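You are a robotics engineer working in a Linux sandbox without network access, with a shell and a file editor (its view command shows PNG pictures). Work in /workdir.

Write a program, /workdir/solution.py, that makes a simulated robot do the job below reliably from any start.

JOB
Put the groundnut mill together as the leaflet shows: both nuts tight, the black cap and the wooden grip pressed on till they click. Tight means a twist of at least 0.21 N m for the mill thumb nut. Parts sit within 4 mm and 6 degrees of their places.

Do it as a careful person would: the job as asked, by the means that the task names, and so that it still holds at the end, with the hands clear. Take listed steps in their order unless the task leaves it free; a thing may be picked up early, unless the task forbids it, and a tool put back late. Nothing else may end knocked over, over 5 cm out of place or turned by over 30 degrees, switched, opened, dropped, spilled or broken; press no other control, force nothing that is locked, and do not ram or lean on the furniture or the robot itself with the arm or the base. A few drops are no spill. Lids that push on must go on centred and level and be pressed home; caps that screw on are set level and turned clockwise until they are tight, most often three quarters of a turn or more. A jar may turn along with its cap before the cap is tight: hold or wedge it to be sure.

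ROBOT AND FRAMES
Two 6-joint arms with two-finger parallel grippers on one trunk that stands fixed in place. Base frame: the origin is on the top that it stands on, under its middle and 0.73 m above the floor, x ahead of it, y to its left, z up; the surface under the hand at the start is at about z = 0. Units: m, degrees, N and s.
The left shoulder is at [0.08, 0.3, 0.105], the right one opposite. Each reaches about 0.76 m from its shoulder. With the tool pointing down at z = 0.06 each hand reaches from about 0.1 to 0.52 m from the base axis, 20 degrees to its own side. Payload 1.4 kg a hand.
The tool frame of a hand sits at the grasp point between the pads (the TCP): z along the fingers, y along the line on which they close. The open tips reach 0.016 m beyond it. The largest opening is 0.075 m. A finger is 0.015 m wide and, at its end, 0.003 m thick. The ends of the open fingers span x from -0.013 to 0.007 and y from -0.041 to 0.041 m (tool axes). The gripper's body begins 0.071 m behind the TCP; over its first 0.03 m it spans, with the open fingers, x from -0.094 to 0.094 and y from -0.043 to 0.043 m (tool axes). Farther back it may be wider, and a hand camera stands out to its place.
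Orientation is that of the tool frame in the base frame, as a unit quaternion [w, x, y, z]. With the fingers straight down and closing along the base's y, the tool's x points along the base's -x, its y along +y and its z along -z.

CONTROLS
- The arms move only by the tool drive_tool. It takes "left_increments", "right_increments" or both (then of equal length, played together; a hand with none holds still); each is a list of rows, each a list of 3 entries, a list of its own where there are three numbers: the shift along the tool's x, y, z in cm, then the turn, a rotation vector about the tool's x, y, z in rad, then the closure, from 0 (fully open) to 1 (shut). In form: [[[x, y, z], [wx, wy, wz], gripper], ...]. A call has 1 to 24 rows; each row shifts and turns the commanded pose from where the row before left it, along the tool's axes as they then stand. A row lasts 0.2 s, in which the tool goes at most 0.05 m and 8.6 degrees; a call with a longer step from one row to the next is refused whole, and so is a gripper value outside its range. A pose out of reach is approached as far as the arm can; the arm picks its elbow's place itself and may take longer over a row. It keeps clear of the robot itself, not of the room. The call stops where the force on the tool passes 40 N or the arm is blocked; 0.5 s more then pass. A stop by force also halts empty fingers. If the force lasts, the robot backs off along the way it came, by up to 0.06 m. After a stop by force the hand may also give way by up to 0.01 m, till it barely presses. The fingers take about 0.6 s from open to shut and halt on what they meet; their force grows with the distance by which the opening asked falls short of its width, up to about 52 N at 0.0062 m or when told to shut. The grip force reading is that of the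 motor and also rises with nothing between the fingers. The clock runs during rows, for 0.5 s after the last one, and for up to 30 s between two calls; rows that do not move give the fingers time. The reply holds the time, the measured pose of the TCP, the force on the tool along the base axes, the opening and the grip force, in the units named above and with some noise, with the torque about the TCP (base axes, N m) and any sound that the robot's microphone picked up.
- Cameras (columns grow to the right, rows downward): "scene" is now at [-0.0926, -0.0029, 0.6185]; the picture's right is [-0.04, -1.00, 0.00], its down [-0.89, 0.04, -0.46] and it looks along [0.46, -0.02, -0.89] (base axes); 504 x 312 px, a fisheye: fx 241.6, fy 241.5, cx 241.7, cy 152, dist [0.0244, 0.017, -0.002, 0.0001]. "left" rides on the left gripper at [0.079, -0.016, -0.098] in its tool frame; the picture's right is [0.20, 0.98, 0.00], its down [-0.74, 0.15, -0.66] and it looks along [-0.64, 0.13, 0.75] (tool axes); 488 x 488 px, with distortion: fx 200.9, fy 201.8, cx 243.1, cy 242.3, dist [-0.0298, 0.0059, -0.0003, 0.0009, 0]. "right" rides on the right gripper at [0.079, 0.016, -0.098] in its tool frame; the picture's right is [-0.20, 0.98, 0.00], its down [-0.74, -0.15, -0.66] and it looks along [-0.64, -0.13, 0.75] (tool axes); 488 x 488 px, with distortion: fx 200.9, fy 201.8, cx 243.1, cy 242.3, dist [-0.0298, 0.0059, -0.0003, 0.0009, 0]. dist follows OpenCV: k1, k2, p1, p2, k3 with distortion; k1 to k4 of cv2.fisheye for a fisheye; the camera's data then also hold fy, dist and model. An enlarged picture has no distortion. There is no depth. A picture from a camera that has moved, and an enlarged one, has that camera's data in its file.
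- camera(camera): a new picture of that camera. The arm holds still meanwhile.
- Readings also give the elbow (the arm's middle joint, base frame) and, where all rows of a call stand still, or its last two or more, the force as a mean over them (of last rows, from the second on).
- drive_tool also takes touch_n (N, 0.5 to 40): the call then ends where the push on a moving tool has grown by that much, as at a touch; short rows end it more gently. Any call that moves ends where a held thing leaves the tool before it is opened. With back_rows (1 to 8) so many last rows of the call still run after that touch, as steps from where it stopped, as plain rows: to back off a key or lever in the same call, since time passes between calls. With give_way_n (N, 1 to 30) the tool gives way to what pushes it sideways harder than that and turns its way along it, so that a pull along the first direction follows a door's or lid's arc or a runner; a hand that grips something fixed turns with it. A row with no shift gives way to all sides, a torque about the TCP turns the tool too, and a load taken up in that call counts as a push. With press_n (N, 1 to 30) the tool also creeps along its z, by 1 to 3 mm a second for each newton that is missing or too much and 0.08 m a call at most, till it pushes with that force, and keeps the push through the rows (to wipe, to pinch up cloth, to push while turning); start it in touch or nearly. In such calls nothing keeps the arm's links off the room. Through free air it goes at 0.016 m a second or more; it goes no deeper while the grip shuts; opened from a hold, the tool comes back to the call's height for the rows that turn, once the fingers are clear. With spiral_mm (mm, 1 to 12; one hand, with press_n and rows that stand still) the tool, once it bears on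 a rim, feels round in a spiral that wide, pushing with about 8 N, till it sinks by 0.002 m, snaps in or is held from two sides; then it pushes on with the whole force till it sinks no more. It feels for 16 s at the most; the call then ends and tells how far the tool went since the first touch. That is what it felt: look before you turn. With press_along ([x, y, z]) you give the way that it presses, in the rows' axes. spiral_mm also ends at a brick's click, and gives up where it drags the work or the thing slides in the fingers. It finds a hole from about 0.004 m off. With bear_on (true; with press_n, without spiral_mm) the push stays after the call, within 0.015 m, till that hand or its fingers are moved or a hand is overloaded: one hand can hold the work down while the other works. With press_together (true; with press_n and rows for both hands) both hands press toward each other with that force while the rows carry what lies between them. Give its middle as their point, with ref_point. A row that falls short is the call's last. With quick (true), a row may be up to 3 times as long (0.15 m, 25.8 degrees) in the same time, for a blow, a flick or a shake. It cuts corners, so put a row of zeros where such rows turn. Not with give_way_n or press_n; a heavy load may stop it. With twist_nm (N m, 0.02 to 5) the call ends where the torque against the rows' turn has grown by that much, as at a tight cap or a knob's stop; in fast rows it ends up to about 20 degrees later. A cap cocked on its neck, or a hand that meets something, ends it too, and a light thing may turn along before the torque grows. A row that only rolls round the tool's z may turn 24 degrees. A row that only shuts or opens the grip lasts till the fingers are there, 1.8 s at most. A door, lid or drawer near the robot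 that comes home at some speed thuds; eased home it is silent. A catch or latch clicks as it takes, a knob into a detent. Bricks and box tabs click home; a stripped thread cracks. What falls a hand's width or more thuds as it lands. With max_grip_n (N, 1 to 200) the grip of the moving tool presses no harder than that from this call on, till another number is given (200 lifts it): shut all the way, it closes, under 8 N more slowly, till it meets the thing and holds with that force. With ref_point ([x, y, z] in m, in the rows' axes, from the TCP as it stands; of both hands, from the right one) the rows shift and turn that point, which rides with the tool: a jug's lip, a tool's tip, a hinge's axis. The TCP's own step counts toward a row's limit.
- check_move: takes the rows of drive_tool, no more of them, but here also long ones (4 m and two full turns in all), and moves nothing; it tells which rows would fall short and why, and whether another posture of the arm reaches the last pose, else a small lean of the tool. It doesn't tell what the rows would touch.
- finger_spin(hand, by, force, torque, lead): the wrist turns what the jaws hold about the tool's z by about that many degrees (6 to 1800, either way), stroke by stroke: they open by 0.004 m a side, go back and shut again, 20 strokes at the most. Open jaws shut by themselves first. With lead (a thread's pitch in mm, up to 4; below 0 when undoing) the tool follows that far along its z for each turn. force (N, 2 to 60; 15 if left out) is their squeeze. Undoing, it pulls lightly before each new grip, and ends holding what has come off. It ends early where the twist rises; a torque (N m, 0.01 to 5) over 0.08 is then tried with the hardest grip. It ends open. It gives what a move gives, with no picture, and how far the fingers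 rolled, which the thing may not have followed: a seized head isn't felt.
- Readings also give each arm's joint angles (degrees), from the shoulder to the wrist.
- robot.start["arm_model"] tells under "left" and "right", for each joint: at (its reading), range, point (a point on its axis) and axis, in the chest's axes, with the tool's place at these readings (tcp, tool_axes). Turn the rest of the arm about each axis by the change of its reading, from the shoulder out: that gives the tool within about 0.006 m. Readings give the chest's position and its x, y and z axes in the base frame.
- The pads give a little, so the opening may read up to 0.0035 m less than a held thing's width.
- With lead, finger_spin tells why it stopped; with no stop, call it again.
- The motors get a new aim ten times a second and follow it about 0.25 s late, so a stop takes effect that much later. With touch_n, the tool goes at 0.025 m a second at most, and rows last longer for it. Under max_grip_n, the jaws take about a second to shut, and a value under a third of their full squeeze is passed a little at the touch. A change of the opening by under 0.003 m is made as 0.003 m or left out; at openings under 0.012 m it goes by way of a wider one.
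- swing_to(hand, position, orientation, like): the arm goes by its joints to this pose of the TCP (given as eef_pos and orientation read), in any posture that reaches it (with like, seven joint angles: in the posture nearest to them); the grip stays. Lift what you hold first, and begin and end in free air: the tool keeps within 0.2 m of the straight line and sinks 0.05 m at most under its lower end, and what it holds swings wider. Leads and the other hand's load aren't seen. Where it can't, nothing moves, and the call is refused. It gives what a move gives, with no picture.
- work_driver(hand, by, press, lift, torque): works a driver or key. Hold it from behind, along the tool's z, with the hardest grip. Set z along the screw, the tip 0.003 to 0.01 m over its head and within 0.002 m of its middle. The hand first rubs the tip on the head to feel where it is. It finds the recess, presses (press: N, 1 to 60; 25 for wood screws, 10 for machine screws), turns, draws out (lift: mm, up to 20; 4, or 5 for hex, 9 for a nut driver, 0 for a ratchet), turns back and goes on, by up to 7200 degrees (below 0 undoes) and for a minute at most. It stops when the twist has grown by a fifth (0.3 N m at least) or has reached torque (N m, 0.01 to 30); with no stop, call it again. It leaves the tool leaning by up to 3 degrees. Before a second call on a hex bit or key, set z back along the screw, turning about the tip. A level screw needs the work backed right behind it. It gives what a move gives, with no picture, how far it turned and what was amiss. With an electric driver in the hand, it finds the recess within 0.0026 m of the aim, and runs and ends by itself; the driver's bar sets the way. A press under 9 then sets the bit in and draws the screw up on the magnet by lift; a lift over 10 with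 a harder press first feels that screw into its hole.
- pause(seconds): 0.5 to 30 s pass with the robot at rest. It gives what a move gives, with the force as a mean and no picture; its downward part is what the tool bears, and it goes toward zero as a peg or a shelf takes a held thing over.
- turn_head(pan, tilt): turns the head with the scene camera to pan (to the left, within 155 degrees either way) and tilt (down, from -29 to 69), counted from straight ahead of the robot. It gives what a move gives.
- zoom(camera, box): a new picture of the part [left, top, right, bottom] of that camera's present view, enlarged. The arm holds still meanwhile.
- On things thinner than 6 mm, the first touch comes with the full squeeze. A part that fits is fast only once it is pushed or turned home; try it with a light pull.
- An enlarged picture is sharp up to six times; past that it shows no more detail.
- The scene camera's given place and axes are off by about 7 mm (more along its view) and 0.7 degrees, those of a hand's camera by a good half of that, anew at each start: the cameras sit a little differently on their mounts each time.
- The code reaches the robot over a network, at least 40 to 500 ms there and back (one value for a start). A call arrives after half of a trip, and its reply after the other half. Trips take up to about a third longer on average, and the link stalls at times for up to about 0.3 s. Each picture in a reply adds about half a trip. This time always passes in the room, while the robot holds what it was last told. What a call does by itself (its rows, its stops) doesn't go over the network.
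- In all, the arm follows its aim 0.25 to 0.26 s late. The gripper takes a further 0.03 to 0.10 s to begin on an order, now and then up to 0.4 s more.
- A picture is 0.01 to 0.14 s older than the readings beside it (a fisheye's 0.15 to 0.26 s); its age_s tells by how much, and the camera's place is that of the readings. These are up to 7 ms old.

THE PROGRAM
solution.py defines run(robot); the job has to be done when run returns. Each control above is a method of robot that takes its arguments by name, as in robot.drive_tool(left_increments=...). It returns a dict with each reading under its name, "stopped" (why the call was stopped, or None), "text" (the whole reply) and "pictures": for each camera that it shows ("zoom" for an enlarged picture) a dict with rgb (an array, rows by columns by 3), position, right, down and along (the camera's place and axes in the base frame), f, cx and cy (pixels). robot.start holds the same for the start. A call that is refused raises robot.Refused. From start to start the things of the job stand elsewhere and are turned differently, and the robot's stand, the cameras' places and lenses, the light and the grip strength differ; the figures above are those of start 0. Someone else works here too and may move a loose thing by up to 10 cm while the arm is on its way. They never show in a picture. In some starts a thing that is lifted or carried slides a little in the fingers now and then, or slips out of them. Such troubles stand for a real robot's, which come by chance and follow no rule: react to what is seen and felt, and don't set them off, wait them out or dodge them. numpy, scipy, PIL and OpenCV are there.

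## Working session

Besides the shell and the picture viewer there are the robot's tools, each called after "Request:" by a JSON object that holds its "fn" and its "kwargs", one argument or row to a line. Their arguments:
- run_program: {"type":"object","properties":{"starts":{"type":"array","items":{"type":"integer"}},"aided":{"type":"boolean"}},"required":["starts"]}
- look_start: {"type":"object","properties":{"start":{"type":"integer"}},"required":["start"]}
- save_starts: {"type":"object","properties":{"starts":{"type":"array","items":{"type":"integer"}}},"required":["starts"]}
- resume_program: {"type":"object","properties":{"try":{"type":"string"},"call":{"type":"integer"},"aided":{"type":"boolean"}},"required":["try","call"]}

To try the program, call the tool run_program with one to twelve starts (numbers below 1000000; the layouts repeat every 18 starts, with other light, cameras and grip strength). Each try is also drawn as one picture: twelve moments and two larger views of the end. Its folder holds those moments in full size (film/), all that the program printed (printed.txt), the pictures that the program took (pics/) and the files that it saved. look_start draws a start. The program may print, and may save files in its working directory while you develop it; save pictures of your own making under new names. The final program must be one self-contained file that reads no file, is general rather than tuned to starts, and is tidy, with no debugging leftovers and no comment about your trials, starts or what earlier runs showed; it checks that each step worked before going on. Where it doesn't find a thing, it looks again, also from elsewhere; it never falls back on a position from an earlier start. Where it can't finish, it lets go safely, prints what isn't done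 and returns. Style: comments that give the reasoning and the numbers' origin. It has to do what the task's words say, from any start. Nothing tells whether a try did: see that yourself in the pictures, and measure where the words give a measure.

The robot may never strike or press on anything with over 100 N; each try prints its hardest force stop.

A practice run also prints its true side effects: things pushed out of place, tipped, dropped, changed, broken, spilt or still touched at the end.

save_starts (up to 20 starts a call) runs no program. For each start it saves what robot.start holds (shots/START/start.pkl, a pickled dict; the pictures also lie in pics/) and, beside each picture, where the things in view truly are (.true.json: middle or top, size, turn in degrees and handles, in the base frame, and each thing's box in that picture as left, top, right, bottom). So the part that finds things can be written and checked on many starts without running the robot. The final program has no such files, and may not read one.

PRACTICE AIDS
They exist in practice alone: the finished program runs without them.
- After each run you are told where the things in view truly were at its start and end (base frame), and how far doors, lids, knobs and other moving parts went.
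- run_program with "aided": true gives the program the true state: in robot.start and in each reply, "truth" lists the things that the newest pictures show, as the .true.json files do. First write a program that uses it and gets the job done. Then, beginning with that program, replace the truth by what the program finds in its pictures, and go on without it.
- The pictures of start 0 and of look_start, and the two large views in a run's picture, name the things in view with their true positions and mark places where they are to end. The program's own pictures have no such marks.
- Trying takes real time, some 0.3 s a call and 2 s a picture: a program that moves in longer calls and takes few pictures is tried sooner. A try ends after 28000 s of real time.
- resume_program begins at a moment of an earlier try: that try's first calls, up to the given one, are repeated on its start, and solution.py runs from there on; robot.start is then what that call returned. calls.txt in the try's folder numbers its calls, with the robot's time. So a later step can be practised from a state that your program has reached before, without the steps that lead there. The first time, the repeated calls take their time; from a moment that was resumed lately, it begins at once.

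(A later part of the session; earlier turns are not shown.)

```bash
cd /workdir/dev; cat pa_handle.py
```

```text
# ----------------------------------------------------------------------------
# Taking a part up, and putting it on its peg or on the table.
# ----------------------------------------------------------------------------
class Fitter(Planner):
    def come_near(self, arm, part, tool, way, gap):
        """Brings the hand in stages, each aimed by a picture, to about `way` from a pose in the part's frame."""
        self.bring_out(arm, part)
        self.travel(arm, shifted(part.T @ tool, 1.3 * way), gap)
        self.sight(arm, part, rough=True)
        arm.settle(shifted(part.T @ tool, 0.75 * way), within=2 * MM)
        self.sight(arm, part)

    def take_hold(self, part, move):
        """Brings the hand to a part and closes it."""
        arm, grasp, part.T = move.arm, move.grasp, move.source
        self.come_near(arm, part, grasp.start, approach(part.name, grasp, part.T), grasp.gap)
        if part.is_low:
            self.feel_table(arm, part.T @ grasp.start)
        stopped = arm.line(shifted(part.T @ grasp.start, 2 * MM * UP), touch_n=25)
        if stopped:
            raise Trouble(f"the fingers did not get to the {part.name}: {stopped}")
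        self.sight(arm, part)
        arm.settle(part.T @ grasp.start, within=1 * MM)
        # Closing centres it and sets it square to the pads.
        T = inverse(arm.tool) @ part.T @ grasp.start @ inverse(grasp.tool)
        T[1, 3] -= carry(T, grasp.point)[1]
        if part.name != "hopper":
            T = turned_about(T, swing(T[:3, 2], T[:3, 2] * [1, 0, 1]), carry(T, grasp.point))
        hold = Hold(arm, part, grasp, T)
        arm.set_gap(0)
        for _ in range(3):
            if arm.opening > grasp.width + 1 * MM:  # it has jammed askew; each new bite turns it further
                arm.set_gap(arm.opening + 5 * MM)
                arm.set_gap(0)
        if hold.empty:
            self.forget(part)
            raise Trouble(f"the fingers closed to {arm.opening / MM:.0f} mm on the {part.name}")
        self.hold = hold

    def feel_table(self, arm, goal):
        """A small part on its side shows its distance badly, so the fingertips go on down
        beside it until they meet the table. By then the arm has bent by some 2 mm."""
        def lowest(tool):
            return (hand_centres(tool[None], arm.opening)[0, :, 2] - HAND[:, 3]).min()
        if not arm.line(shifted(goal, -(lowest(goal) + 0.02) * UP), 0.025, touch_n=10) or lowest(arm.tool) > 0.014:
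            raise Trouble("the fingertips do not find the table")
        arm.is_at(shifted(arm.tool, -(lowest(arm.tool) + 2 * MM) * UP))

    def take(self, part, move):
        with self.noting_mishap(move.arm, move.source @ move.grasp.start):
            self.take_hold(part, move)
        short = LIFT
        for _ in range(3):  # it is lifted on by as much as it has slid down in the fingers
            stopped = move.arm.withdraw(short * UP)
            self.see_hold()
            if stopped:
                raise Trouble(f"the {part.name} could not be lifted: {stopped}")
            short = move.source[2, 3] + LIFT - self.hold.pose[2, 3]
            if short < 0.012 or part.name != "spindle":
                return

    def stand_up(self, hopper):
        """Tips the toppled hopper back onto its foot; returns False if no hand gets at it. On its cone it lies
        only 10 degrees past its balance, which it passes once the top of its rim is drawn back by 16 mm."""
        axis = hopper.T[:3, 2]
        rim = carry(hopper.T, [0, 0, 0.046]) + 0.0493 * unit(UP - axis[2] * axis)
        tips = rim + np.array([[25, 45], [25, -12], [-28, -12], [-28, 25]]) * MM @ [unit(axis * [1, 1, 0]), UP]
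        tools = np.array([[pose(tip, hand_axes(heading * DEG, tilt * DEG)) @ pose((0, 0, -0.016)) for tip in tips]
                          for heading in range(0, 360, 15) for tilt in (0, 10, 20, 30)])
        merits = np.array([self.wary(arm, tools[:, 1], self.space(arm, [hopper]).merit(arm, tools, 0.01).min(1))
                           - 0.1 * np.abs(np.nan_to_num(arm.joints(tools[:, 1]))[:, 4:]).sum(1) for arm in self.arms])
        if merits.max() < ENOUGH:
            return False
        side, best = np.unravel_index(np.argmax(merits), merits.shape)
        arm, (_, before, beyond, _) = self.arms[side], tools[best]
        with self.noting_mishap(arm, before):
            self.come_near(arm, hopper, inverse(hopper.T) @ before, 0.044 * UP, 0.01)
            if not arm.line(before, touch_n=15):
                arm.settle(before, within=2 * MM)
                arm.line(beyond, touch_n=15)
            arm.withdraw(0.037 * UP)
            self.loose.remove(hopper)
            self.survey()
            if any(part.toppled for part in self.named("hopper")):
                raise Trouble("the hopper does not stand up")
        return True

    def sight(self, arm, part, rough=False):
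        """Corrects the arm's readings, and the part's turn, by how the hand's camera sees
        the part. The spindle is too slim for that; its holder serves instead."""
        mark = self.named("holder")[0] if part.name == "spindle" and part.T[2, 2] > 0.9 else part
        if part in self.fitted:  # the mill tells the hand's tilt far better than one small part
            self.get_bearings(arm)
        kind, reach = mark.kind, 0.032 if rough else 0.008  # in a new posture a hand is up to 25 mm off
        view = arm.look(around(np.vstack([carry(p.T, p.kind.corners) for p in (mark, part)]), reach))
        lean = 1.0 if kind.size > 0.025 else 0.5 if rough else 0.2  # a small part shows too little of its tilt
        rise = 0.1 if part.is_low else 0.4
        spread, guess, found = (reach * np.array([0.4, 0.4, rise]), np.array([lean, lean, 4]) * DEG), arm.tool, []
        # From the head, the two ends of a part on its side look much alike.
        yaws = (-10, 10) * bool(kind.period or mark.T[2, 2] < 0.9) + (180,) * bool(mark.T[2, 2] < 0.9 and not part.doubted)
        for lean_by, yaw in [(0, 0), (-3, 0), (3, 0)] + [(0, yaw) for yaw in yaws]:
            arm.is_at(turned_about(guess, lean_by * DEG * guess[:3, 1], mark.middle))
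            view.eye = arm.tool @ arm.mount
            T, support = locate(view, kind.solids, turned_about(mark.T, yaw * DEG * UP, mark.middle),
                                self.scene(mark) + [arm.hand()], spread, reach, wide=rough)
            found.append((support - 0.05 * bool(found), T, arm.tool))
            if support > 0.55:
                break
        support, T, tool = max(found, key=lambda f: f[0])
        if support < (0.35 if rough else 0.3):
            arm.is_at(guess)
            self.forget(*{mark, part})
            raise Trouble(f"the {mark.name} is not where it was")
        # The part rests level, so a tilt in the picture is the hand's.
        tilt, middle = swing(T[:3, :3] @ mark.T[2, :3], UP), carry(T, kind.middle)
        arm.is_at(shifted(turned_about(tool, tilt, middle), mark.middle - middle))
        arm.learn(6 * MM, 4 * DEG)
        turned = turn_of(T @ inverse(mark.T))[2] * bool(yaws)
        mark.T = turned_about(mark.T, turned * UP, mark.middle)
        if abs(turned) > 90 * DEG:
            part.doubted = True
            raise Mistaken(f"the {part.name} lies the other way round")
        view.eye = arm.tool @ arm.mount
        if mark is not part:
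            self.see_lean([view], part, [arm.hand()])
        elif part in self.loose and not part.doubted and (support < 0.6 or any(p.kind is kind for p in self.lost)):
            self.reconsider(view, part, self.scene(part) + [arm.hand()], support)

    def reconsider(self, view, part, others, support):
        """Tries the other ways in which a part might lie."""
        kind, colours, part.doubted = part.kind, Colours(view), True
        starts = [T for rest in rests_of(part.name)[part.name == "spindle":]
                  for _, T in search(view, colours, kind, rest, part.middle - 0.015, part.middle + 0.015, others)[:1]]
        spread = np.array([4, 4, 0.7]) * MM, np.array([0.5, 0.5, 5]) * DEG
        T, better = max((locate(view, kind.solids, T, others, spread, 6 * MM) for T in starts),
                        key=lambda f: f[1], default=(part.T, 0))
        turned = min(length(turn_of(alias @ inverse(part.T))) for alias in alike(kind, T))
        if better > max(support + 0.08, 0.44) and turned > 8 * DEG:
            part.T = on_table(part.name, T)
            raise Mistaken(f"the {part.name} lies otherwise than it seemed")

    def see_lean(self, views, spindle, others, upright_at=None):
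        """Measures how the spindle leans in its bore, in the mill by up to 3 degrees.
        Its hexagon, whose turn is not known, is left out."""
        others, mouth = others + self.scene(spindle) + [(spindle.kind.solids[2:], spindle.T)], np.array([0, 0, 0.015])
        starts = [spindle.T]
        if upright_at is not None:
            starts += [turned_about(upright_at, np.multiply(by, DEG), carry(upright_at, mouth))
                       for by in ((1.7, 0, 0), (-1.7, 0, 0), (0, 1.7, 0), (0, -1.7, 0))]
        spread = 0.3 * MM, [(0.8 + 0.7 * (len(views) > 1)) * DEG] * 2 + [1e-3]
        spindle.T = max((fit(views, spindle.kind.solids[:2], start, others, spread, upright_at, 3 * MM, mouth)
                         for start in starts), key=lambda f: f[1])[0]

    def see_hold(self, views=None):
        """Measures how the part sits in the fingers."""
        hold = self.hold
        arm, kind = hold.arm, hold.part.kind
        if hold.empty:
            raise Trouble(f"the {kind.name} has slipped out of the fingers")
        views = [copy.copy(view) for view in views or [arm.look(around(carry(hold.pose, kind.corners), 6 * MM))]]
        for view in views:  # all this goes on in the tool's axes
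            view.eye = inverse(arm.tool) @ view.eye
        others = [(solids, inverse(arm.tool) @ T) for solids, T in [arm.hand()] + self.scene()]
        if kind.name == "spindle":
            self.see_slide(views, others)
        T, pivot = hold.T, hold.grasp.point
        spread = (np.array([1.5, 0.7, 1.5]) * MM, np.array([2, 3, 2]) * DEG)
        seen, support = fit(views, kind.solids, T, others, spread, hold.gripped, 2.5 * MM, pivot)
        if kind.name in ("hopper", "bridge"):  # the near end alone can fit well, with the far one 8 mm off
            other, match = max((fit(views, kind.solids, turned_about(T, 4 * DEG * by, hold.point(pivot)), others,
                                    (3 * MM, 5 * DEG), T, 2.5 * MM, pivot) for by in (np.zeros(3), *np.eye(3), *-np.eye(3))),
                               key=lambda f: f[1])
            if match > support + 0.03:
                seen, support = other, match
        if support < 0.45:  # it has slid between the pads or, unless its peg holds it upright, turned on them
            turns = [(0, a, 0) for a in (0, -6, 6, -12, 12, -20, 20, -30, 30)]
            turns += [a * T[:3, :3] @ unit(np.cross(pivot, UP)) for a in (-16, -8, 8, 16) if kind.name == "hopper"]
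            starts = sorted((slide_to_edges(views[0], kind.solids, turned_about(T, np.multiply(by, DEG), hold.point(pivot)),
                                            others, 0.012) for by in turns[:1 if hold.threaded else None]),
                            key=lambda start: -start[1])
            spread = (np.array([8, 1, 8]) * MM, spread[1] if hold.threaded else np.array([5, 20, 5]) * DEG)
            best = support + 0.08
            for start, _ in starts[:3]:
                other, match = fit(views, kind.solids, start, others, spread, T, 3 * MM, pivot)
                # Its weight and its peg shift it up or down; a fit that has gone far sideways has gone astray.
                aside = length((arm.tool[:3, :3] @ (carry(other, pivot) - carry(T, pivot)))[:2])
                worth = match - 0.02 * max(aside / MM - 4, 0)
                if worth > best:
                    seen, support, best = other, match, worth
        if not kind.period:  # a round part's spin does not show
            seen = pose(seen[:3, 3], turn(swing(T[:3, 2], seen[:3, 2])) @ T[:3, :3])
        hold.T, slid = seen, inverse(hold.gripped) @ seen
        if support > 0.45 and (length(carry(slid, pivot) - pivot) > 2.5 * MM or length(turn_of(slid)) > 5 * DEG):
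            hold.gripped = seen

    def see_slide(self, views, others):
        """The spindle's flanks look the same however far it has slid, so its edges are counted
        for each slide. The true one stands out by 10 points or more, a chance one by 2."""
        hold = self.hold
        slides = [pose((0, 0, -by * MM)) for by in (0, *range(-12, 60, 2))]
        counts = [sum(np.sum(edge_strengths(view, hold.part.kind.solids, hold.T @ slide, others) - 0.3) for view in views)
                  for slide in slides]
        slide = slides[np.argmax(counts)]
        if max(counts) > counts[0] + 6:
            hold.T, hold.gripped = hold.T @ slide, hold.gripped @ slide
            hold.grasp = copy.copy(hold.grasp)
            hold.grasp.point = carry(inverse(slide), hold.grasp.point)

    def put_down(self, target):
        """Sets the held part on the table. If it has swung far round in the fingers,
        the hand comes down as it took it, and the table swings it back."""
        hold, arm = self.hold, self.hold.arm
        self.travel(arm, shifted(self.setting_down(target), 0.035 * UP))
        self.see_hold()
        arm.settle(shifted(self.setting_down(target), 0.02 * UP), within=3 * MM)
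        arm.line(shifted(target @ self.hold.as_on_table().tool, -3 * MM * UP), 0.025, touch_n=20)
        arm.set_gap(hold.grasp.gap)
        hold.part.T, hold.part.reach, self.hold = settled(hold.part.name, target), 1.0, None
        hold.part.staged += 1
        arm.withdraw(approach(hold.part.name, hold.grasp, target))

    def set_aside(self, *wished):
        """Sets the held part down at the first of some poses that the hand can bring it to, or else on any free spot."""
        hold = self.hold
        space, grasps = self.space(hold.arm), [hold.as_on_table()]
        for T in list(wished) + self.free_spots(hold.part, wished[-1]):
            (merit,), (target,) = self.pick_merits(space, hold.arm, hold.part.name, T, grasps)
            if merit > -0.1:
                return self.put_down(target)
        raise Trouble(f"there is nowhere to put the {hold.part.name} down")

    def setting_down(self, target):
        """The tool's pose as the held part first touches the table on its way to a target."""
        tool = target @ self.hold.as_on_table().tool
        return shifted(tool, -carry(tool @ self.hold.T, self.hold.part.kind.skin)[:, 2].min() * UP)

    # ---- putting on

    def see_peg(self, views, seat):
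        """How far the top of the peg that takes a part is from where it should be. Seen in
        the same pictures as the part, it makes up for what the bearings are off as well."""
        others = [self.hold.arm.hand()] + self.load()
        if seat.name == "nut":
            stud = STAND[6 if seat.place[0, 3] > 0 else 4]
            others += [([s for s in STAND if s is not stud], self.stand)] + self.scene()[1:]
            return (fit(views, [stud], self.stand, others, (np.array([1.5, 1.5, 0.7]) * MM, 1e-3))[0] - self.stand)[:3, 3]
        if seat.name == "grip":  # a level hand sees the crank's turn badly, so that is kept as it was seen from above
            crank, pin = self.fitted[CRANK], [PIN * MM, 0, 0.041]
            T = max((fit(views, crank.kind.solids, turned_about(crank.T, a * DEG * UP, crank.T[:3, 3]),
                         self.scene(crank) + others, (2 * MM, np.array([1, 1, 0.6]) * DEG), crank.T, pivot=np.zeros(3))
                     for a in (0, -3, 3)), key=lambda f: f[1])[0]
            return carry(T, pin) - carry(self.stand @ SEATS[CRANK].place, pin)
        spindle = self.fitted[SPINDLE]
        self.see_lean(views, spindle, others, upright(self.stand[:3, 3] + SEATS[SPINDLE].height * UP, yaw_of(spindle.T)))
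        return carry(spindle.T, [0, 0, 0.187]) - self.stand[:3, 3] - TIP * MM * UP

    def observe(self, seat=None):
        """Tells where the held part is over the stand, or over the peg of a seat. Returns its pose."""
        arm = self.hold.arm
        views = [self.get_bearings(arm)]
        if seat or self.hold.part.name == "spindle":  # its tip hangs far below the pads
            views.append(self.second_eye(arm))
        self.see_hold(views)
        if seat:
            arm.is_at(shifted(arm.tool, -self.see_peg(views, seat)))
        return self.hold.pose

    def line_up(self, goal, mouths, peg):
        """Brings the held part to a pose, by eye, above all its points `mouths`.
        The arm scatters by most of a millimetre from one move to the next."""
        hold = self.hold
        for attempt in range(6):
            T = self.observe(peg)
            miss = np.linalg.norm((carry(goal, mouths) - carry(T, mouths)) * [1, 1, 0.5], axis=1).max()
            if miss < (1.3 + 0.2 * attempt + 0.2 * (len(mouths) - 1)) * MM and angle_between(T[:3, 2], UP) < 1.5 * DEG:
                return
            hold.arm.settle(hold.tool_for(goal), hold.point(mouths.mean(0)))

    def pass_gate(self, goal, mouths, peg):
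        """Starts the held part on a peg; `goal` is its pose as the two just meet. A nudge too
        short to build up a harmful force tries the way, and a picture tells whether it has sunk."""
        arm = self.hold.arm
        for x, y in ((0, 0), (0, 0), (1, 0), (-1, 0), (0, 1), (0, -1)):
            self.line_up(shifted(goal, np.array([2.5 * x, 2.5 * y, 3]) * MM), mouths, peg)
            point, down = self.hold.point(mouths.mean(0)), 0
            for depth in (11 * MM, 4 * MM):
                arm.nudge(point, -depth * UP, 3)
                down, sunk = down + depth, goal[2, 3] - self.observe(peg)[2, 3]
                if sunk > 3.5 * MM:
                    self.hold.threaded = True
                    return
                if sunk < 1 * MM:
                    break
            arm.nudge(point, down * UP, 2)
        raise Trouble(f"the {self.hold.part.name} does not go on")

    def start_on(self, move):
        """Takes the held part to the mill and through its gates."""
        hold, arm, seat = self.hold, move.arm, move.seat
        self.bring_out(arm)
        self.travel(arm, hold.tool_for(move.at(seat.top + 15 * MM, move.twist)))
        for height, mouths in seat.gates:
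            twist = move.twist if height == seat.top else 0.0
            if self.observe()[2, 3] - height > 0.025:
                arm.line(hold.tool_for(move.at(height + 6 * MM, twist)), touch_n=15)
            else:
                arm.settle(hold.tool_for(move.at(height + 4 * MM, twist)), hold.point(mouths.mean(0)))
            self.pass_gate(move.at(height, twist), mouths, seat if len(mouths) == 1 and height > 0.1 else None)

    def lower(self, goal, tries=4):
        """Lowers the held part along its peg. Returns whether it has got to the goal.
        Where it binds, it is lifted a little and straightened first."""
        hold = self.hold
        for attempt in range(tries):
            if attempt:
                hold.arm.line(hold.tool_for(shifted(goal, (short + 2 * MM) * UP)))
                self.observe()
            hold.arm.line(hold.tool_for(goal), 0.025, touch_n=12 + 4 * attempt)
            *aside, short = (self.observe() - goal)[:3, 3]
            if short < 3.5 * MM:
                return True
            if length(aside) > 5 * MM:  # it has missed a peg, and straightening it would drag the mill
                break
        return False

    def let_go(self, move):
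        """Opens the hand and lifts it clear of the mill."""
        arm, seat, grasp, part = move.arm, move.seat, self.hold.grasp, self.hold.part
        roomy = self.space(arm).clearance(arm, arm.q[None], grasp.gap)[0] > 5 * MM
        arm.set_gap(grasp.gap if roomy else grasp.width + 10 * MM)
        part.fall = max(self.hold.pose[2, 3], seat.release) - seat.height
        part.T, self.hold = move.at(seat.height), None
        if part in self.loose:
            self.loose.remove(part)
            self.fitted.append(part)
        arm.withdraw(UP * max(seat.top + 0.012 - seat.height - part.fall, 0.02))

    def rise_of(self, arm, part, highest):
        """Measures how far above its seat a part has come to rest, up to `highest`. Returns None if it is
        not there: a part that is has a support of 0.35 or more, and the bare mill gives about 0.2."""
        self.vantage(arm, 0.02)
        view = self.get_bearings(arm, also=[(part.kind.solids, shifted(part.T, highest * UP))])
        others = self.scene(part) + [arm.hand()]
        for _ in range(2):
            fits = [fit([view], part.kind.solids, shifted(part.T, rise * UP), others, ([2 * MM, 2 * MM, 4 * MM], 1 * DEG),
                        reach=3 * MM, pivot=np.zeros(3)) for rise in np.arange(0, highest + 0.006, 0.006)]
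            # A part that was felt to go down has to show clearly that it has not.
            T, support = max(fits, key=lambda f: f[1] + 0.1 * (f is fits[0]))
            if support > 0.29:
                return T[2, 3] - part.T[2, 3]
            view = self.second_eye(arm)
        return None

    def back_off(self):
        """Takes each hand into free air: straight up, or if it is empty and that is better, backwards."""
        for arm in (arm for arm in self.arms if not is_parked(arm) and self.stand is not None):
            load, space, paths = self.load_points(arm), self.space(arm), []
            if load is None and arm.gap == 0:
                arm.set_gap(arm.opening + 12 * MM)
            for way in [UP] + [-arm.tool[:3, 2]] * (load is None):
                path = arm.joints([shifted(arm.tool, far * way) for far in np.arange(0, 0.2, 0.01)])
                path = path[:max(np.argmin(np.r_[arm.linkage.slack(path), -1] > 0), 1)]
                room = space.clearance(arm, path, arm.opening, load)
                count = np.argmax(room > 0.012) + 1 if room.max() > 0.012 else len(path)
                paths.append((np.minimum(room[:count] - 0.004, 0).sum() + min(room.max(), 0.012), path[1:count]))
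            path = max(paths, key=lambda p: p[0])[1]
            if len(path):
                arm.follow(path)
        if self.hold:
            self.hold.threaded = False
```

```bash
cd /workdir/dev; cat pb_job.py pz_run.py; cat main_drop.py
```

```text
# ----------------------------------------------------------------------------
# The job: the leaflet's steps, with the nuts, the crank, the cap and the grip.
# ----------------------------------------------------------------------------
PITCH = 1.25 * MM  # of the M8 studs
SWIVEL = 7 * DEG  # a row's turn
ON_PIN = pose((PIN * MM, 0, 15.3 * MM))  # where the grip rests on the crank until it is pressed


class Assembler(Fitter):
    def begin(self):
        """Folds the arms away, sets the hands' cameras right and surveys the table."""
        for arm in self.arms:
            self.travel(arm, pose([0.33, arm.tool[1, 3], 0.3], hand_axes(0, 50 * DEG)))
            self.park(arm)
            arm.find_mount()
        self.robot.turn_head(pan=8, tilt=54)
        self.head = View(self.robot.camera(camera="scene")["pictures"]["scene"])
        self.survey()
        self.centre_frame()

    def persist(self, action, *details, tries=6):
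        """Tries an action until it works."""
        for attempt in range(tries):
            try:
                if attempt:
                    self.recover()
                return action(*details)
            except Exception as trouble:  # a refused call or a fit gone astray is met in the same way
                print("Mishap:", trouble)
                if attempt == tries - 1:
                    raise

    def recover(self):
        """Gets the hands free after a mishap. A part that has slipped out
        on its peg has slid down it; any other will have to be looked for."""
        if self.hold and self.hold.empty and self.hold.threaded:
            self.let_go(self.move)
        elif self.hold and self.hold.empty:
            self.hold.part.T = self.hold.pose
            self.forget(self.hold.part)
            self.hold = None
        self.back_off()
        if self.blind > 1:  # the stand may have been moved far
            self.blind = 0
            self.survey()
        elif self.stand is not None:
            self.stand_has_moved(self.mill_view())

    def withdraw(self):
        """Leaves the hands empty and clear of the mill."""
        self.recover()
        if self.hold:
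            self.set_aside(self.move.source)
        for arm in self.arms:
            self.park(arm)

    def do_step(self, step):
        seat, self.daring = SEATS[step], 0.0
        self.persist(self.fetch_early)
        self.persist(self.put_on, step, tries=14)
        if seat.name == "spindle" and any(self.missing(later.name) for later in SEATS[step + 1:]):
            self.persist(self.survey)  # in its holder it may have hidden something
        if seat.name == "nut":
            self.persist(self.tighten, self.fitted[step], tries=3)
        if seat.name == "collar":
            self.persist(self.see_hexagon, tries=3)
        if step >= CAP:
            self.persist(self.secure, step, tries=5)

    def fetch_early(self):
        if self.hold:
            self.resume_move()
        for part, self.move in iter(self.early_move, None):
            self.failures = 0
            self.take(part, self.move)
            self.resume_move()

    def put_on(self, step):
        self.bring(step)
        self.check_seated(step)

    def bring(self, step):
        """Brings a part to its seat, by way of the table if no one grasp serves at both ends."""
        name = SEATS[step].name
        while len(self.fitted) == step:
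            if self.hold:
                self.resume_move()
                continue
            if name == "grip":
                self.turn_crank(4 * DEG)
            if not self.named(name):
                self.survey()
            if not self.named(name):
                self.look_around(name)
            part = self.named(name)[0]
            if name == "hopper" and part.toppled and self.stand_up(part):
                continue
            self.move, self.failures = self.choose_move(part, step), 0
            self.take(part, self.move)

    def resume_move(self):
        """Ends the move of the held part, planned anew from how it now sits in the fingers.
        If it cannot get to its seat so, or that keeps failing, it is set down to be taken anew."""
        hold, move, self.failures = self.hold, self.move, self.failures + 1
        if not move.seat:
            return self.set_aside(*[move.target, move.source][self.failures > 2:])
        (merit,), (move.target,), (move.twist,) = self.seat_merits(
            self.space(hold.arm), hold.arm, move.seat, [hold.grasp.as_held(hold.T)])
        if hold.part.name != "spindle" and (merit < -0.1 or self.failures > 2):
            return self.set_aside(move.source)
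        if self.failures > 5:  # a last resort for the spindle, which will topple
            self.set_aside(move.source)
            return self.forget(hold.part)
        with self.noting_mishap(hold.arm, hold.tool_for(move.at(move.seat.top + 12 * MM, move.twist))):
            self.start_on(move)
            self.send_home(move)

    def send_home(self, move):
        seat = move.seat
        if seat.name == "crank":
            self.engage(move)
        elif not self.lower(move.at(seat.release)):
            raise Trouble(f"the {seat.name} binds on its way down")
        if seat.name == "cap":
            self.press()
        self.let_go(move)

    def check_seated(self, step):
        part, seat = self.fitted[step], SEATS[step]
        arm = self.arm_out()
        if step == GRIP:  # it may have turned the crank
            self.vantage(arm, 0.02)
            self.see_handle(arm)
        rise = self.rise_of(arm, part, part.fall + 0.006)
        if rise is None:
            self.forget(self.fitted.pop())
            raise Trouble(f"the {seat.name} is not on the mill")
        if rise > (11 if seat.name == "nut" else 4) * MM:  # a nut rests 7.5 mm up, where its thread begins
            self.reseat(step, rise)
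            raise Trouble(f"the {seat.name} had stuck {rise / MM:.0f} mm above its place")

    def arm_out(self):
        """The arm that is out; one is brought out if both are parked."""
        arm = min(self.arms, key=is_parked)
        if is_parked(arm) or arm.at_mill is None:
            self.bring_out(arm)
        return arm

    def reseat(self, step, rise=0.0):
        """Takes hold of a part that is on its peg but not home, and sends it home."""
        part, seat = self.fitted[step], SEATS[step]
        home, part.T = part.T, shifted(part.T, rise * UP)
        move = self.best_pick(part, 0)
        move.seat = seat
        try:
            if move.merit < ENOUGH:
                raise Trouble(f"no hand gets at the {seat.name} on the mill")
            self.take_hold(part, move)
            self.hold.threaded = True
            self.observe()
            self.send_home(move)
        finally:
            if self.hold:
                self.let_go(move)
            part.T = home

    # ---- the nuts

    def widest_swivel(self, nut):
        """The arm and the tool poses, a row apart and clockwise, with which the nut
        can be turned farthest in one stroke. No arm can point straight down this high
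        up, so the tilted hand swivels round the stud, where finger_spin would roll it."""
        best = None, []
        for arm in self.arms:
            space = self.space(arm, [nut])
            ahead = np.arctan2(*(nut.T[:2, 3] - arm.linkage.base[:2])[::-1])
            spun = np.array([upright(nut.T[:3, 3], ahead + a) for a in np.arange(17, -18, -1) * SWIVEL])
            for tilt in (30, 24, 18, 12):
                tools = spun @ Grasp((0, 0, 13), 0, tilt, 29.2, depth=10).tool  # the tips pass 4 mm over the bridge
                able = space.merit(arm, lifted(tools, [0, 8 * MM, 35 * MM]), 0.044).min(1) > 0.15
                runs = np.split(np.arange(len(tools)), np.flatnonzero(np.diff(able)) + 1)
                run = max((run for run in runs if able[run[0]]), key=len, default=[])[:19]
                if len(run) > len(best[1]):
                    best = arm, tools[run]
        if len(best[1]) < 8:
            raise Trouble("no arm has room to turn the nut")
        return best

    def tighten(self, nut):
        """Screws a nut down, stroke by stroke, and then twists it tight."""
        arm, tools = self.widest_swivel(nut)
        self.bring_out(arm)
        rise, at, gap = self.rise_of(arm, nut, 8 * MM) or 0.0, len(tools) // 2, 0.044
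        self.travel(arm, shifted(tools[at], (rise + 0.03) * UP), gap)
        for above in (0.012, 0.0):
            self.get_bearings(arm)
            arm.settle(shifted(tools[at], (rise + above) * UP))
        self.get_bearings(arm)
        sag, firm, turned = arm.sag, 0, 0.0
        while firm < 3:
            if turned > 2 * np.pi * 10:  # six turns take it down
                raise Trouble("the nut does not get tight")
            path = lifted(tools, [rise])[:, 0]
            arm.through([*lifted(path[at:0:-1], [2 * MM])[:, 0], path[0]], gap=gap, sag=sag)
            arm.settle(path[0], within=1.5 * MM)
            sag = arm.sag
            if firm:
                # The arm overruns a stop and then pulls the nut back, so the last twists are slow.
                path = [turned_about(path[0], -a * UP, nut.T[:3, 3]) for a in np.arange(0, 45, 2) * DEG]
            stopped = arm.through(path[1:], gap=0, twist_nm=0.45 if firm else 0.25)
            if arm.opening < 0.024:
                raise Trouble("the fingers have missed the nut")
            angle = -turn_of(arm.tool @ inverse(tools[0]))[2]
            at, turned = int(np.clip(round(angle / SWIVEL), 0, len(tools) - 1)), turned + max(angle, SWIVEL)
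            rise = max(rise - PITCH * angle / (2 * np.pi), 0)
            # It is tight when two slow twists running are stopped, the second almost at once.
            firm = 0 if not stopped else firm + 1 if firm < 2 or angle < 12 * DEG else firm
        arm.set_gap(gap)
        arm.withdraw(0.04 * UP)
        if (self.rise_of(arm, nut, 8 * MM) or 0.0) > 3 * MM:
            raise Trouble("the nut is hard to turn before it is down")

    # ---- the crank

    def see_hexagon(self):
        """Measures how the spindle's hexagon is turned."""
        arm, spindle = self.arm_out(), self.fitted[SPINDLE]
        view = arm.look(around(carry(spindle.T, [[0, 0, 0.175]]), 0.016))
        others = self.scene(spindle) + [arm.hand()]
        fits = [fit([view], spindle.kind.solids[1:], upright(spindle.T[:3, 3], yaw), others,
                    (1.5 * MM, np.array([0.2, 0.2, 4]) * DEG), reach=1.5 * MM) for yaw in np.arange(0, 60, 5) * DEG]
        spindle.T = upright(spindle.T[:3, 3], yaw_of(max(fits, key=lambda f: f[1])[0]))

    def engage(self, move):
        """Lowers the crank over the hexagon, feeling for it to either side if it does not go at once."""
        hold, arm = self.hold, move.arm
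        for twist in np.array([0, 8, -8, 16, -16, 24, -24]) * DEG:
            if twist:
                arm.line(hold.tool_for(move.at(TIP * MM - 7 * MM, twist)))
                self.observe()
            if self.lower(move.at(move.seat.release, twist), tries=1):
                move.target = upright(move.target[:3, 3], yaw_of(hold.pose))
                return
            arm.nudge(hold.point(), 6 * MM * UP)
        raise Trouble("the crank does not go over the hexagon")

    @property
    def astray(self):
        """How far the crank is turned from its place. Where its pin is tells that best."""
        pin = carry(inverse(self.stand) @ self.fitted[CRANK].T, [PIN * MM, 0, 0.035])
        return np.arctan2(-pin[1], -pin[0])

    def see_handle(self, arm):
        """Measures how the crank, with its grip if that is on, is turned and droops. Returns its pose."""
        crank, grips = self.fitted[CRANK], self.fitted[GRIP:]
        handle = crank.kind.solids + [Placed(grip.kind.solids, ON_PIN) for grip in grips]
        self.get_bearings(arm)
        for turns in ((0, -6, 6), range(-180, 180, 8)):
            starts = [crank.T] + [self.stand @ upright((0, 0, 0), self.astray + a * DEG) @ DROOPING for a in turns]
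            view = arm.look(around(np.vstack([carry(T, hull_of(handle[2:])) for T in starts]), 0.012))
            T, support = max((locate(view, handle, start, self.scene(crank, *grips) + [arm.hand()],
                                     (2 * MM, np.array([1, 1, 3]) * DEG), 6 * MM, np.zeros(3))
                              for start in starts), key=lambda f: f[1])
            if support > 0.38:
                crank.T = T
                for grip in grips:
                    grip.T = T @ ON_PIN
                return T
        raise Trouble("the crank does not show")

    def best_fork(self, height, width):
        """The arm and the tool poses that lead the crank's end farthest towards its place, with the
        fingers at `height` on either side of it. They need not turn with it within 50 degrees."""
        crank, best = self.fitted[CRANK], (0, None, None)
        # It trails the fingers by its play, so they go that much farther.
        yaws = yaw_of(crank.T) - np.linspace(0, self.astray + np.sign(self.astray) * 1.2 / PIN,
                                             int(abs(self.astray) / (4 * DEG)) + 2)
        ends = [carry(turned_about(crank.T, (yaw - yaws[0]) * UP, crank.T[:3, 3]), [PIN * MM, 0, height * MM]) for yaw in yaws]
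        for arm in self.arms:
            space = self.space(arm, [crank] + self.fitted[GRIP:])
            for heading, tilt in np.ndindex(24, 5):
                fork = Grasp((0, 0, 0), 15 * heading, 22 + 8 * tilt, width, floor=-12)
                tools, square = np.array([shifted(fork.tool, end) for end in ends]), np.abs(np.cos(yaws - 15 * heading * DEG))
                merits = np.where(square > 0.64, space.merit(arm, lifted(tools, [0, 0.03]), fork.gap).min(1), 0)
                merits[0] = self.wary(arm, tools[0], merits[0])
                count = np.argmin(np.r_[merits, 0] > ENOUGH)
                if count > 1:
                    worth = count - fork.cost + 0.1 * (not is_parked(arm)) + 0.4 * (
                        merits[:count].min() + square[count - 1] + self.stand_in_view(arm, tools[0]))
                    best = max(best, (worth, arm, tools[:count]), key=lambda b: b[0])
        if best[1] is None:
            raise Trouble("no hand gets at the crank's end")
        return best[1:]

    def turn_crank(self, within):
        """Turns the crank to its place. Its pin, or the grip's bulge, rides loosely between
        the fingers: squeezed, it would make the crank a lever that prises off the cap."""
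        height, width = (57, 28.8) if self.fitted[GRIP:] else (32, 8)
        for attempt in range(7):
            arm = self.arm_out()
            self.vantage(arm, 0.02)
            self.see_handle(arm)
            if abs(self.astray) < within + 0.3 * DEG * attempt:
                return
            arm, tools = self.best_fork(height, width)
            with self.noting_mishap(arm, tools[0]):
                self.bring_out(arm)
                self.travel(arm, shifted(tools[0], 0.035 * UP), (width + 22) * MM)
                for above in (0.018, 0.0, 0.0):
                    self.get_bearings(arm)
                    arm.settle(shifted(tools[0], above * UP))
            stopped = arm.through(tools[:-1], gap=(width + 2.5) * MM, touch_n=20)
            for _ in range(3):  # the wrist overshoots by some millimetres, so the last of the way goes in nudges
                stopped = stopped or arm.nudge(np.zeros(3), 0.75 * (tools[-1] - arm.tool)[:3, 3], 2)
            hub = self.fitted[CRANK].T[:3, 3]
            turned = swing(*((T[:3, 3] - hub) * [1, 1, 0] for T in (tools[0], arm.tool)))
            for part in [self.fitted[CRANK]] + self.fitted[GRIP:]:
                part.T = turned_about(part.T, turned, hub)
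            arm.set_gap((width + 22) * MM)
            arm.withdraw(0.035 * UP)
        raise Trouble("the crank does not stay in its place")

    # ---- the cap and the grip

    @property
    def cap_is_home(self):
        """It snaps as it goes on, and pops if it comes off."""
        return [sound for sound in self.sounds if sound in ("snap", "pop")][-1:] == ["snap"]

    def secure(self, step):
        """Sees to it that the cap has clicked, and in the last step that the grip has too."""
        if step == GRIP and "grip" not in self.sounds:
            self.squeeze()
        for _ in range(3):
            if step == GRIP:
                self.turn_crank(1.3 * DEG)  # 2 mm at the grip
            if self.cap_is_home:
                return
            self.reseat(CAP)
        raise Trouble("the cap does not click")

    def press(self):
        """Presses the held cap down until it snaps home, and takes the force off again.
        The arm stops itself at 40 N; a steeper rise carries it a little past that."""
        arm, point, relaxed = self.hold.arm, self.hold.point(), self.hold.arm.aim
        for pace in (1, 2, 3):
            for _ in range(15 // pace):
                if arm.nudge(point, -2 * MM * pace * UP, 2, force=3.5 * pace) or self.cap_is_home:
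                    break
            arm.send(np.linspace(arm.aim, relaxed, 5))
            if self.cap_is_home:
                return
            self.observe()

    def best_clamp(self):
        """The arm, and the tool's pose on the crank, with one open finger under the crank's end and the
        other over the grip. Coming along the crank is best: a chance touch then does not turn it."""
        crank = self.fitted[CRANK]
        clamps = [Grasp((PIN, 0, 35.6), 180 + h, 90, 71, depth=10, slant=s, cost=abs(h) / 100)
                  for h in range(-80, 81, 10) for s in (-90, 90)]
        tools = np.array([[crank.T @ c.tool @ pose((0, 0, -back)) for back in (0.008, 0.03, 0.06)] for c in clamps])
        merits = np.array([self.space(arm, [crank, self.fitted[GRIP]]).merit(arm, tools, WIDEST).min(1)
                           for arm in self.arms])
        if merits.max() < ENOUGH:
            raise Trouble("no hand gets round the crank and its grip")
        merits = np.where(merits >= ENOUGH, np.minimum(merits, 0.4) - [c.cost for c in clamps], -np.inf)
        arm, clamp = np.unravel_index(np.argmax(merits), merits.shape)
        return self.arms[arm], clamps[clamp].tool

    def squeeze(self):
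        """Presses the grip home between the jaws. Pushing down on it instead would make
        the crank a lever that prises off the cap. The two just fit into the open jaws."""
        self.turn_crank(10 * DEG)
        arm, clamp = self.best_clamp()
        tips = np.array([3, 0, 16]) * MM
        self.bring_out(arm)
        self.travel(arm, self.fitted[CRANK].T @ clamp @ pose((0, 0, -0.06)), WIDEST)
        for back in (0.04, 0.028):
            arm.settle(self.see_handle(arm) @ clamp @ pose((0, 0, -back)), tips)
        for _ in range(12):
            miss, forward = carry(self.see_handle(arm) @ clamp, tips) - carry(arm.tool, tips), arm.tool[:3, 2]
            ahead = miss @ forward
            if length(miss) < 2.5 * MM:
                break
            # With under 2 mm to spare above and below, the jaws go on only while they are at the right height.
            going = min(ahead, 10 * MM) if abs(miss @ arm.tool[:3, 1]) < 1.2 * MM or ahead < 12 * MM else 0
            arm.nudge(tips, miss + (going - ahead) * forward, 2)
        else:
            raise Trouble("the jaws do not get round the crank and its grip")
        arm.nudge(tips, 2 * MM * UP)  # the crank has play upwards, but none downwards
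        heard = len(self.sounds)
        for _ in range(3):
            if "snap" not in self.sounds[heard:]:
                arm.set_gap(WIDEST)
                arm.set_gap(0)
        # The first snap was the cap's. The last is the grip's, even if it came as that was put on.
        for later in [i for i, sound in enumerate(self.sounds) if sound == "snap"][1:][-1:]:
            self.sounds[later] = "grip"
        arm.set_gap(WIDEST)
        arm.nudge(tips, -1.5 * MM * UP)
        arm.nudge(tips, -0.045 * arm.tool[:3, 2], 6)
        if "grip" not in self.sounds:
            raise Trouble("the grip does not click")


def run(robot):
    job, done = Assembler(robot), 0
    try:
        job.persist(job.begin, tries=3)
        for step in range(len(SEATS)):
            job.do_step(step)
            done += 1
    except Exception as trouble:
        print(f"Giving up: {trouble}. Not done:", ", ".join(seat.name for seat in SEATS[done:]))
    else:
        print("The mill is together.")
    try:
        job.persist(job.withdraw, tries=3)
    except Exception:
        print("The hands could not be taken clear.")
        if job.hold:
            job.hold.arm.set_gap(job.hold.grasp.gap)
wrap_method(Assembler, 'do_step', lambda s, o, step: save(s, step + 1))
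wrap_method(Fitter, 'stand_up', lambda s, o, *a: log('STOOD UP', o, true('hopper')))
PENDING = set()
_take2 = Fitter.take
def take2(s, part, move):
    if part.name not in PENDING:
        return _take2(s, part, move)
    with s.noting_mishap(move.arm, move.source @ move.grasp.start):
        s.take_hold(part, move)
    PENDING.discard(part.name)
    move.arm.withdraw(0.052 * UP)
    move.arm.set_gap(move.arm.opening + (14 if part.name == 'hopper' else 7) * MM)
    move.arm.set_gap(0)
    s.robot.zoom(camera='scene', box=[60, 0, 372, 312])
    log('DROPPED', part.name, true(part.name))
    s.see_hold()
Fitter.take = take2
_run = run
def run(robot):
    rng = np.random.default_rng(int(np.asarray(robot.start['pictures']['scene']['rgb']).sum()))
    PENDING.update(n for n in NAMES if rng.random() < dict(hopper=1, spindle=0.3, crank=0.8, bridge=0.7).get(n, 0.55))
    log('TO DROP', PENDING)
    _run(Spy(robot))
```

```bash
cd /workdir/dev; cat lg; cat pic; grep -n "DROPPED\|STOOD\|Mishap" ../runs/055_start121/log.txt | cut -c1-260 | tail -50
```

```text
#!/bin/bash
# lg RUN [from] [to] [grep -v pattern]
d=$(ls -d /workdir/runs/$1* | head -1)
awk -F'[][]' -v a=${2:-0} -v b=${3:-99999} '$2+0>=a && $2+0<=b' $d/log.txt | grep -Ev "${4:-  drive|get_bearings|see_hold|travel|   sag}" | sed 's/  */ /g' | cut -c1-${W:-170}
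#!/usr/bin/env python
# pic RUN size cols pattern...
import sys,glob,cv2
sys.path.insert(0,'/workdir/dev'); from mont import mont
d=sorted(glob.glob('/workdir/runs/'+sys.argv[1]+'*'))[0]
fs=[f for p in sys.argv[4:] for f in sorted(glob.glob(d+'/'+p+'*'))]
mont([cv2.imread(f)[...,::-1] for f in fs],int(sys.argv[3]),int(sys.argv[2]),'/tmp/m.png',[f.split('/')[-1][:-4] for f in fs]); print(len(fs))
364:[142] DROPPED upper burr [352, -121, 11] yaw -171 tilt 0
694:[256] DROPPED hopper [300, 316, 26] yaw -149 tilt 0
863:[312] DROPPED bridge [279, 158, 7] yaw 94 tilt 0
1142:[387] DROPPED nut [399, -50, 55] yaw 107 tilt 2 [172, -90, 10] yaw 38 tilt 0
1930:[718] DROPPED crank [552, 172, 21] yaw -84 tilt 0
2089:[783] DROPPED cap [268, -155, 11] yaw 30 tilt 86
```

```bash
cd /workdir/dev; grep -n "DROPPED cap\|Mishap" ../runs/055_start124/log.txt | cut -c1-260 | tail -30; grep -h "DROPPED hopper\|STOOD" ../runs/055_*/log.txt | cut -c1-260
```

```text
1967:[758] DROPPED cap [155, 39, 11] yaw 168 tilt 163
[257] DROPPED hopper [202, 320, 26] yaw 179 tilt 0
[256] DROPPED hopper [300, 316, 26] yaw -149 tilt 0
[314] DROPPED hopper [192, 496, 26] yaw -163 tilt 0
[251] DROPPED hopper [216, 295, 26] yaw 142 tilt 0
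[312] DROPPED hopper [201, 497, 26] yaw -30 tilt 0
[247] DROPPED hopper [278, 319, 26] yaw -123 tilt 0
[336] DROPPED hopper [198, 225, 36] yaw 167 tilt 52
[367] STOOD UP True [215, 253, 26] yaw 169 tilt 0
[298] DROPPED hopper [210, 301, 26] yaw -95 tilt 0
[238] DROPPED hopper [279, 367, 26] yaw 174 tilt 0
[325] DROPPED hopper [237, 225, 36] yaw -6 tilt 52
[351] STOOD UP True [238, 259, 26] yaw -9 tilt 0
```

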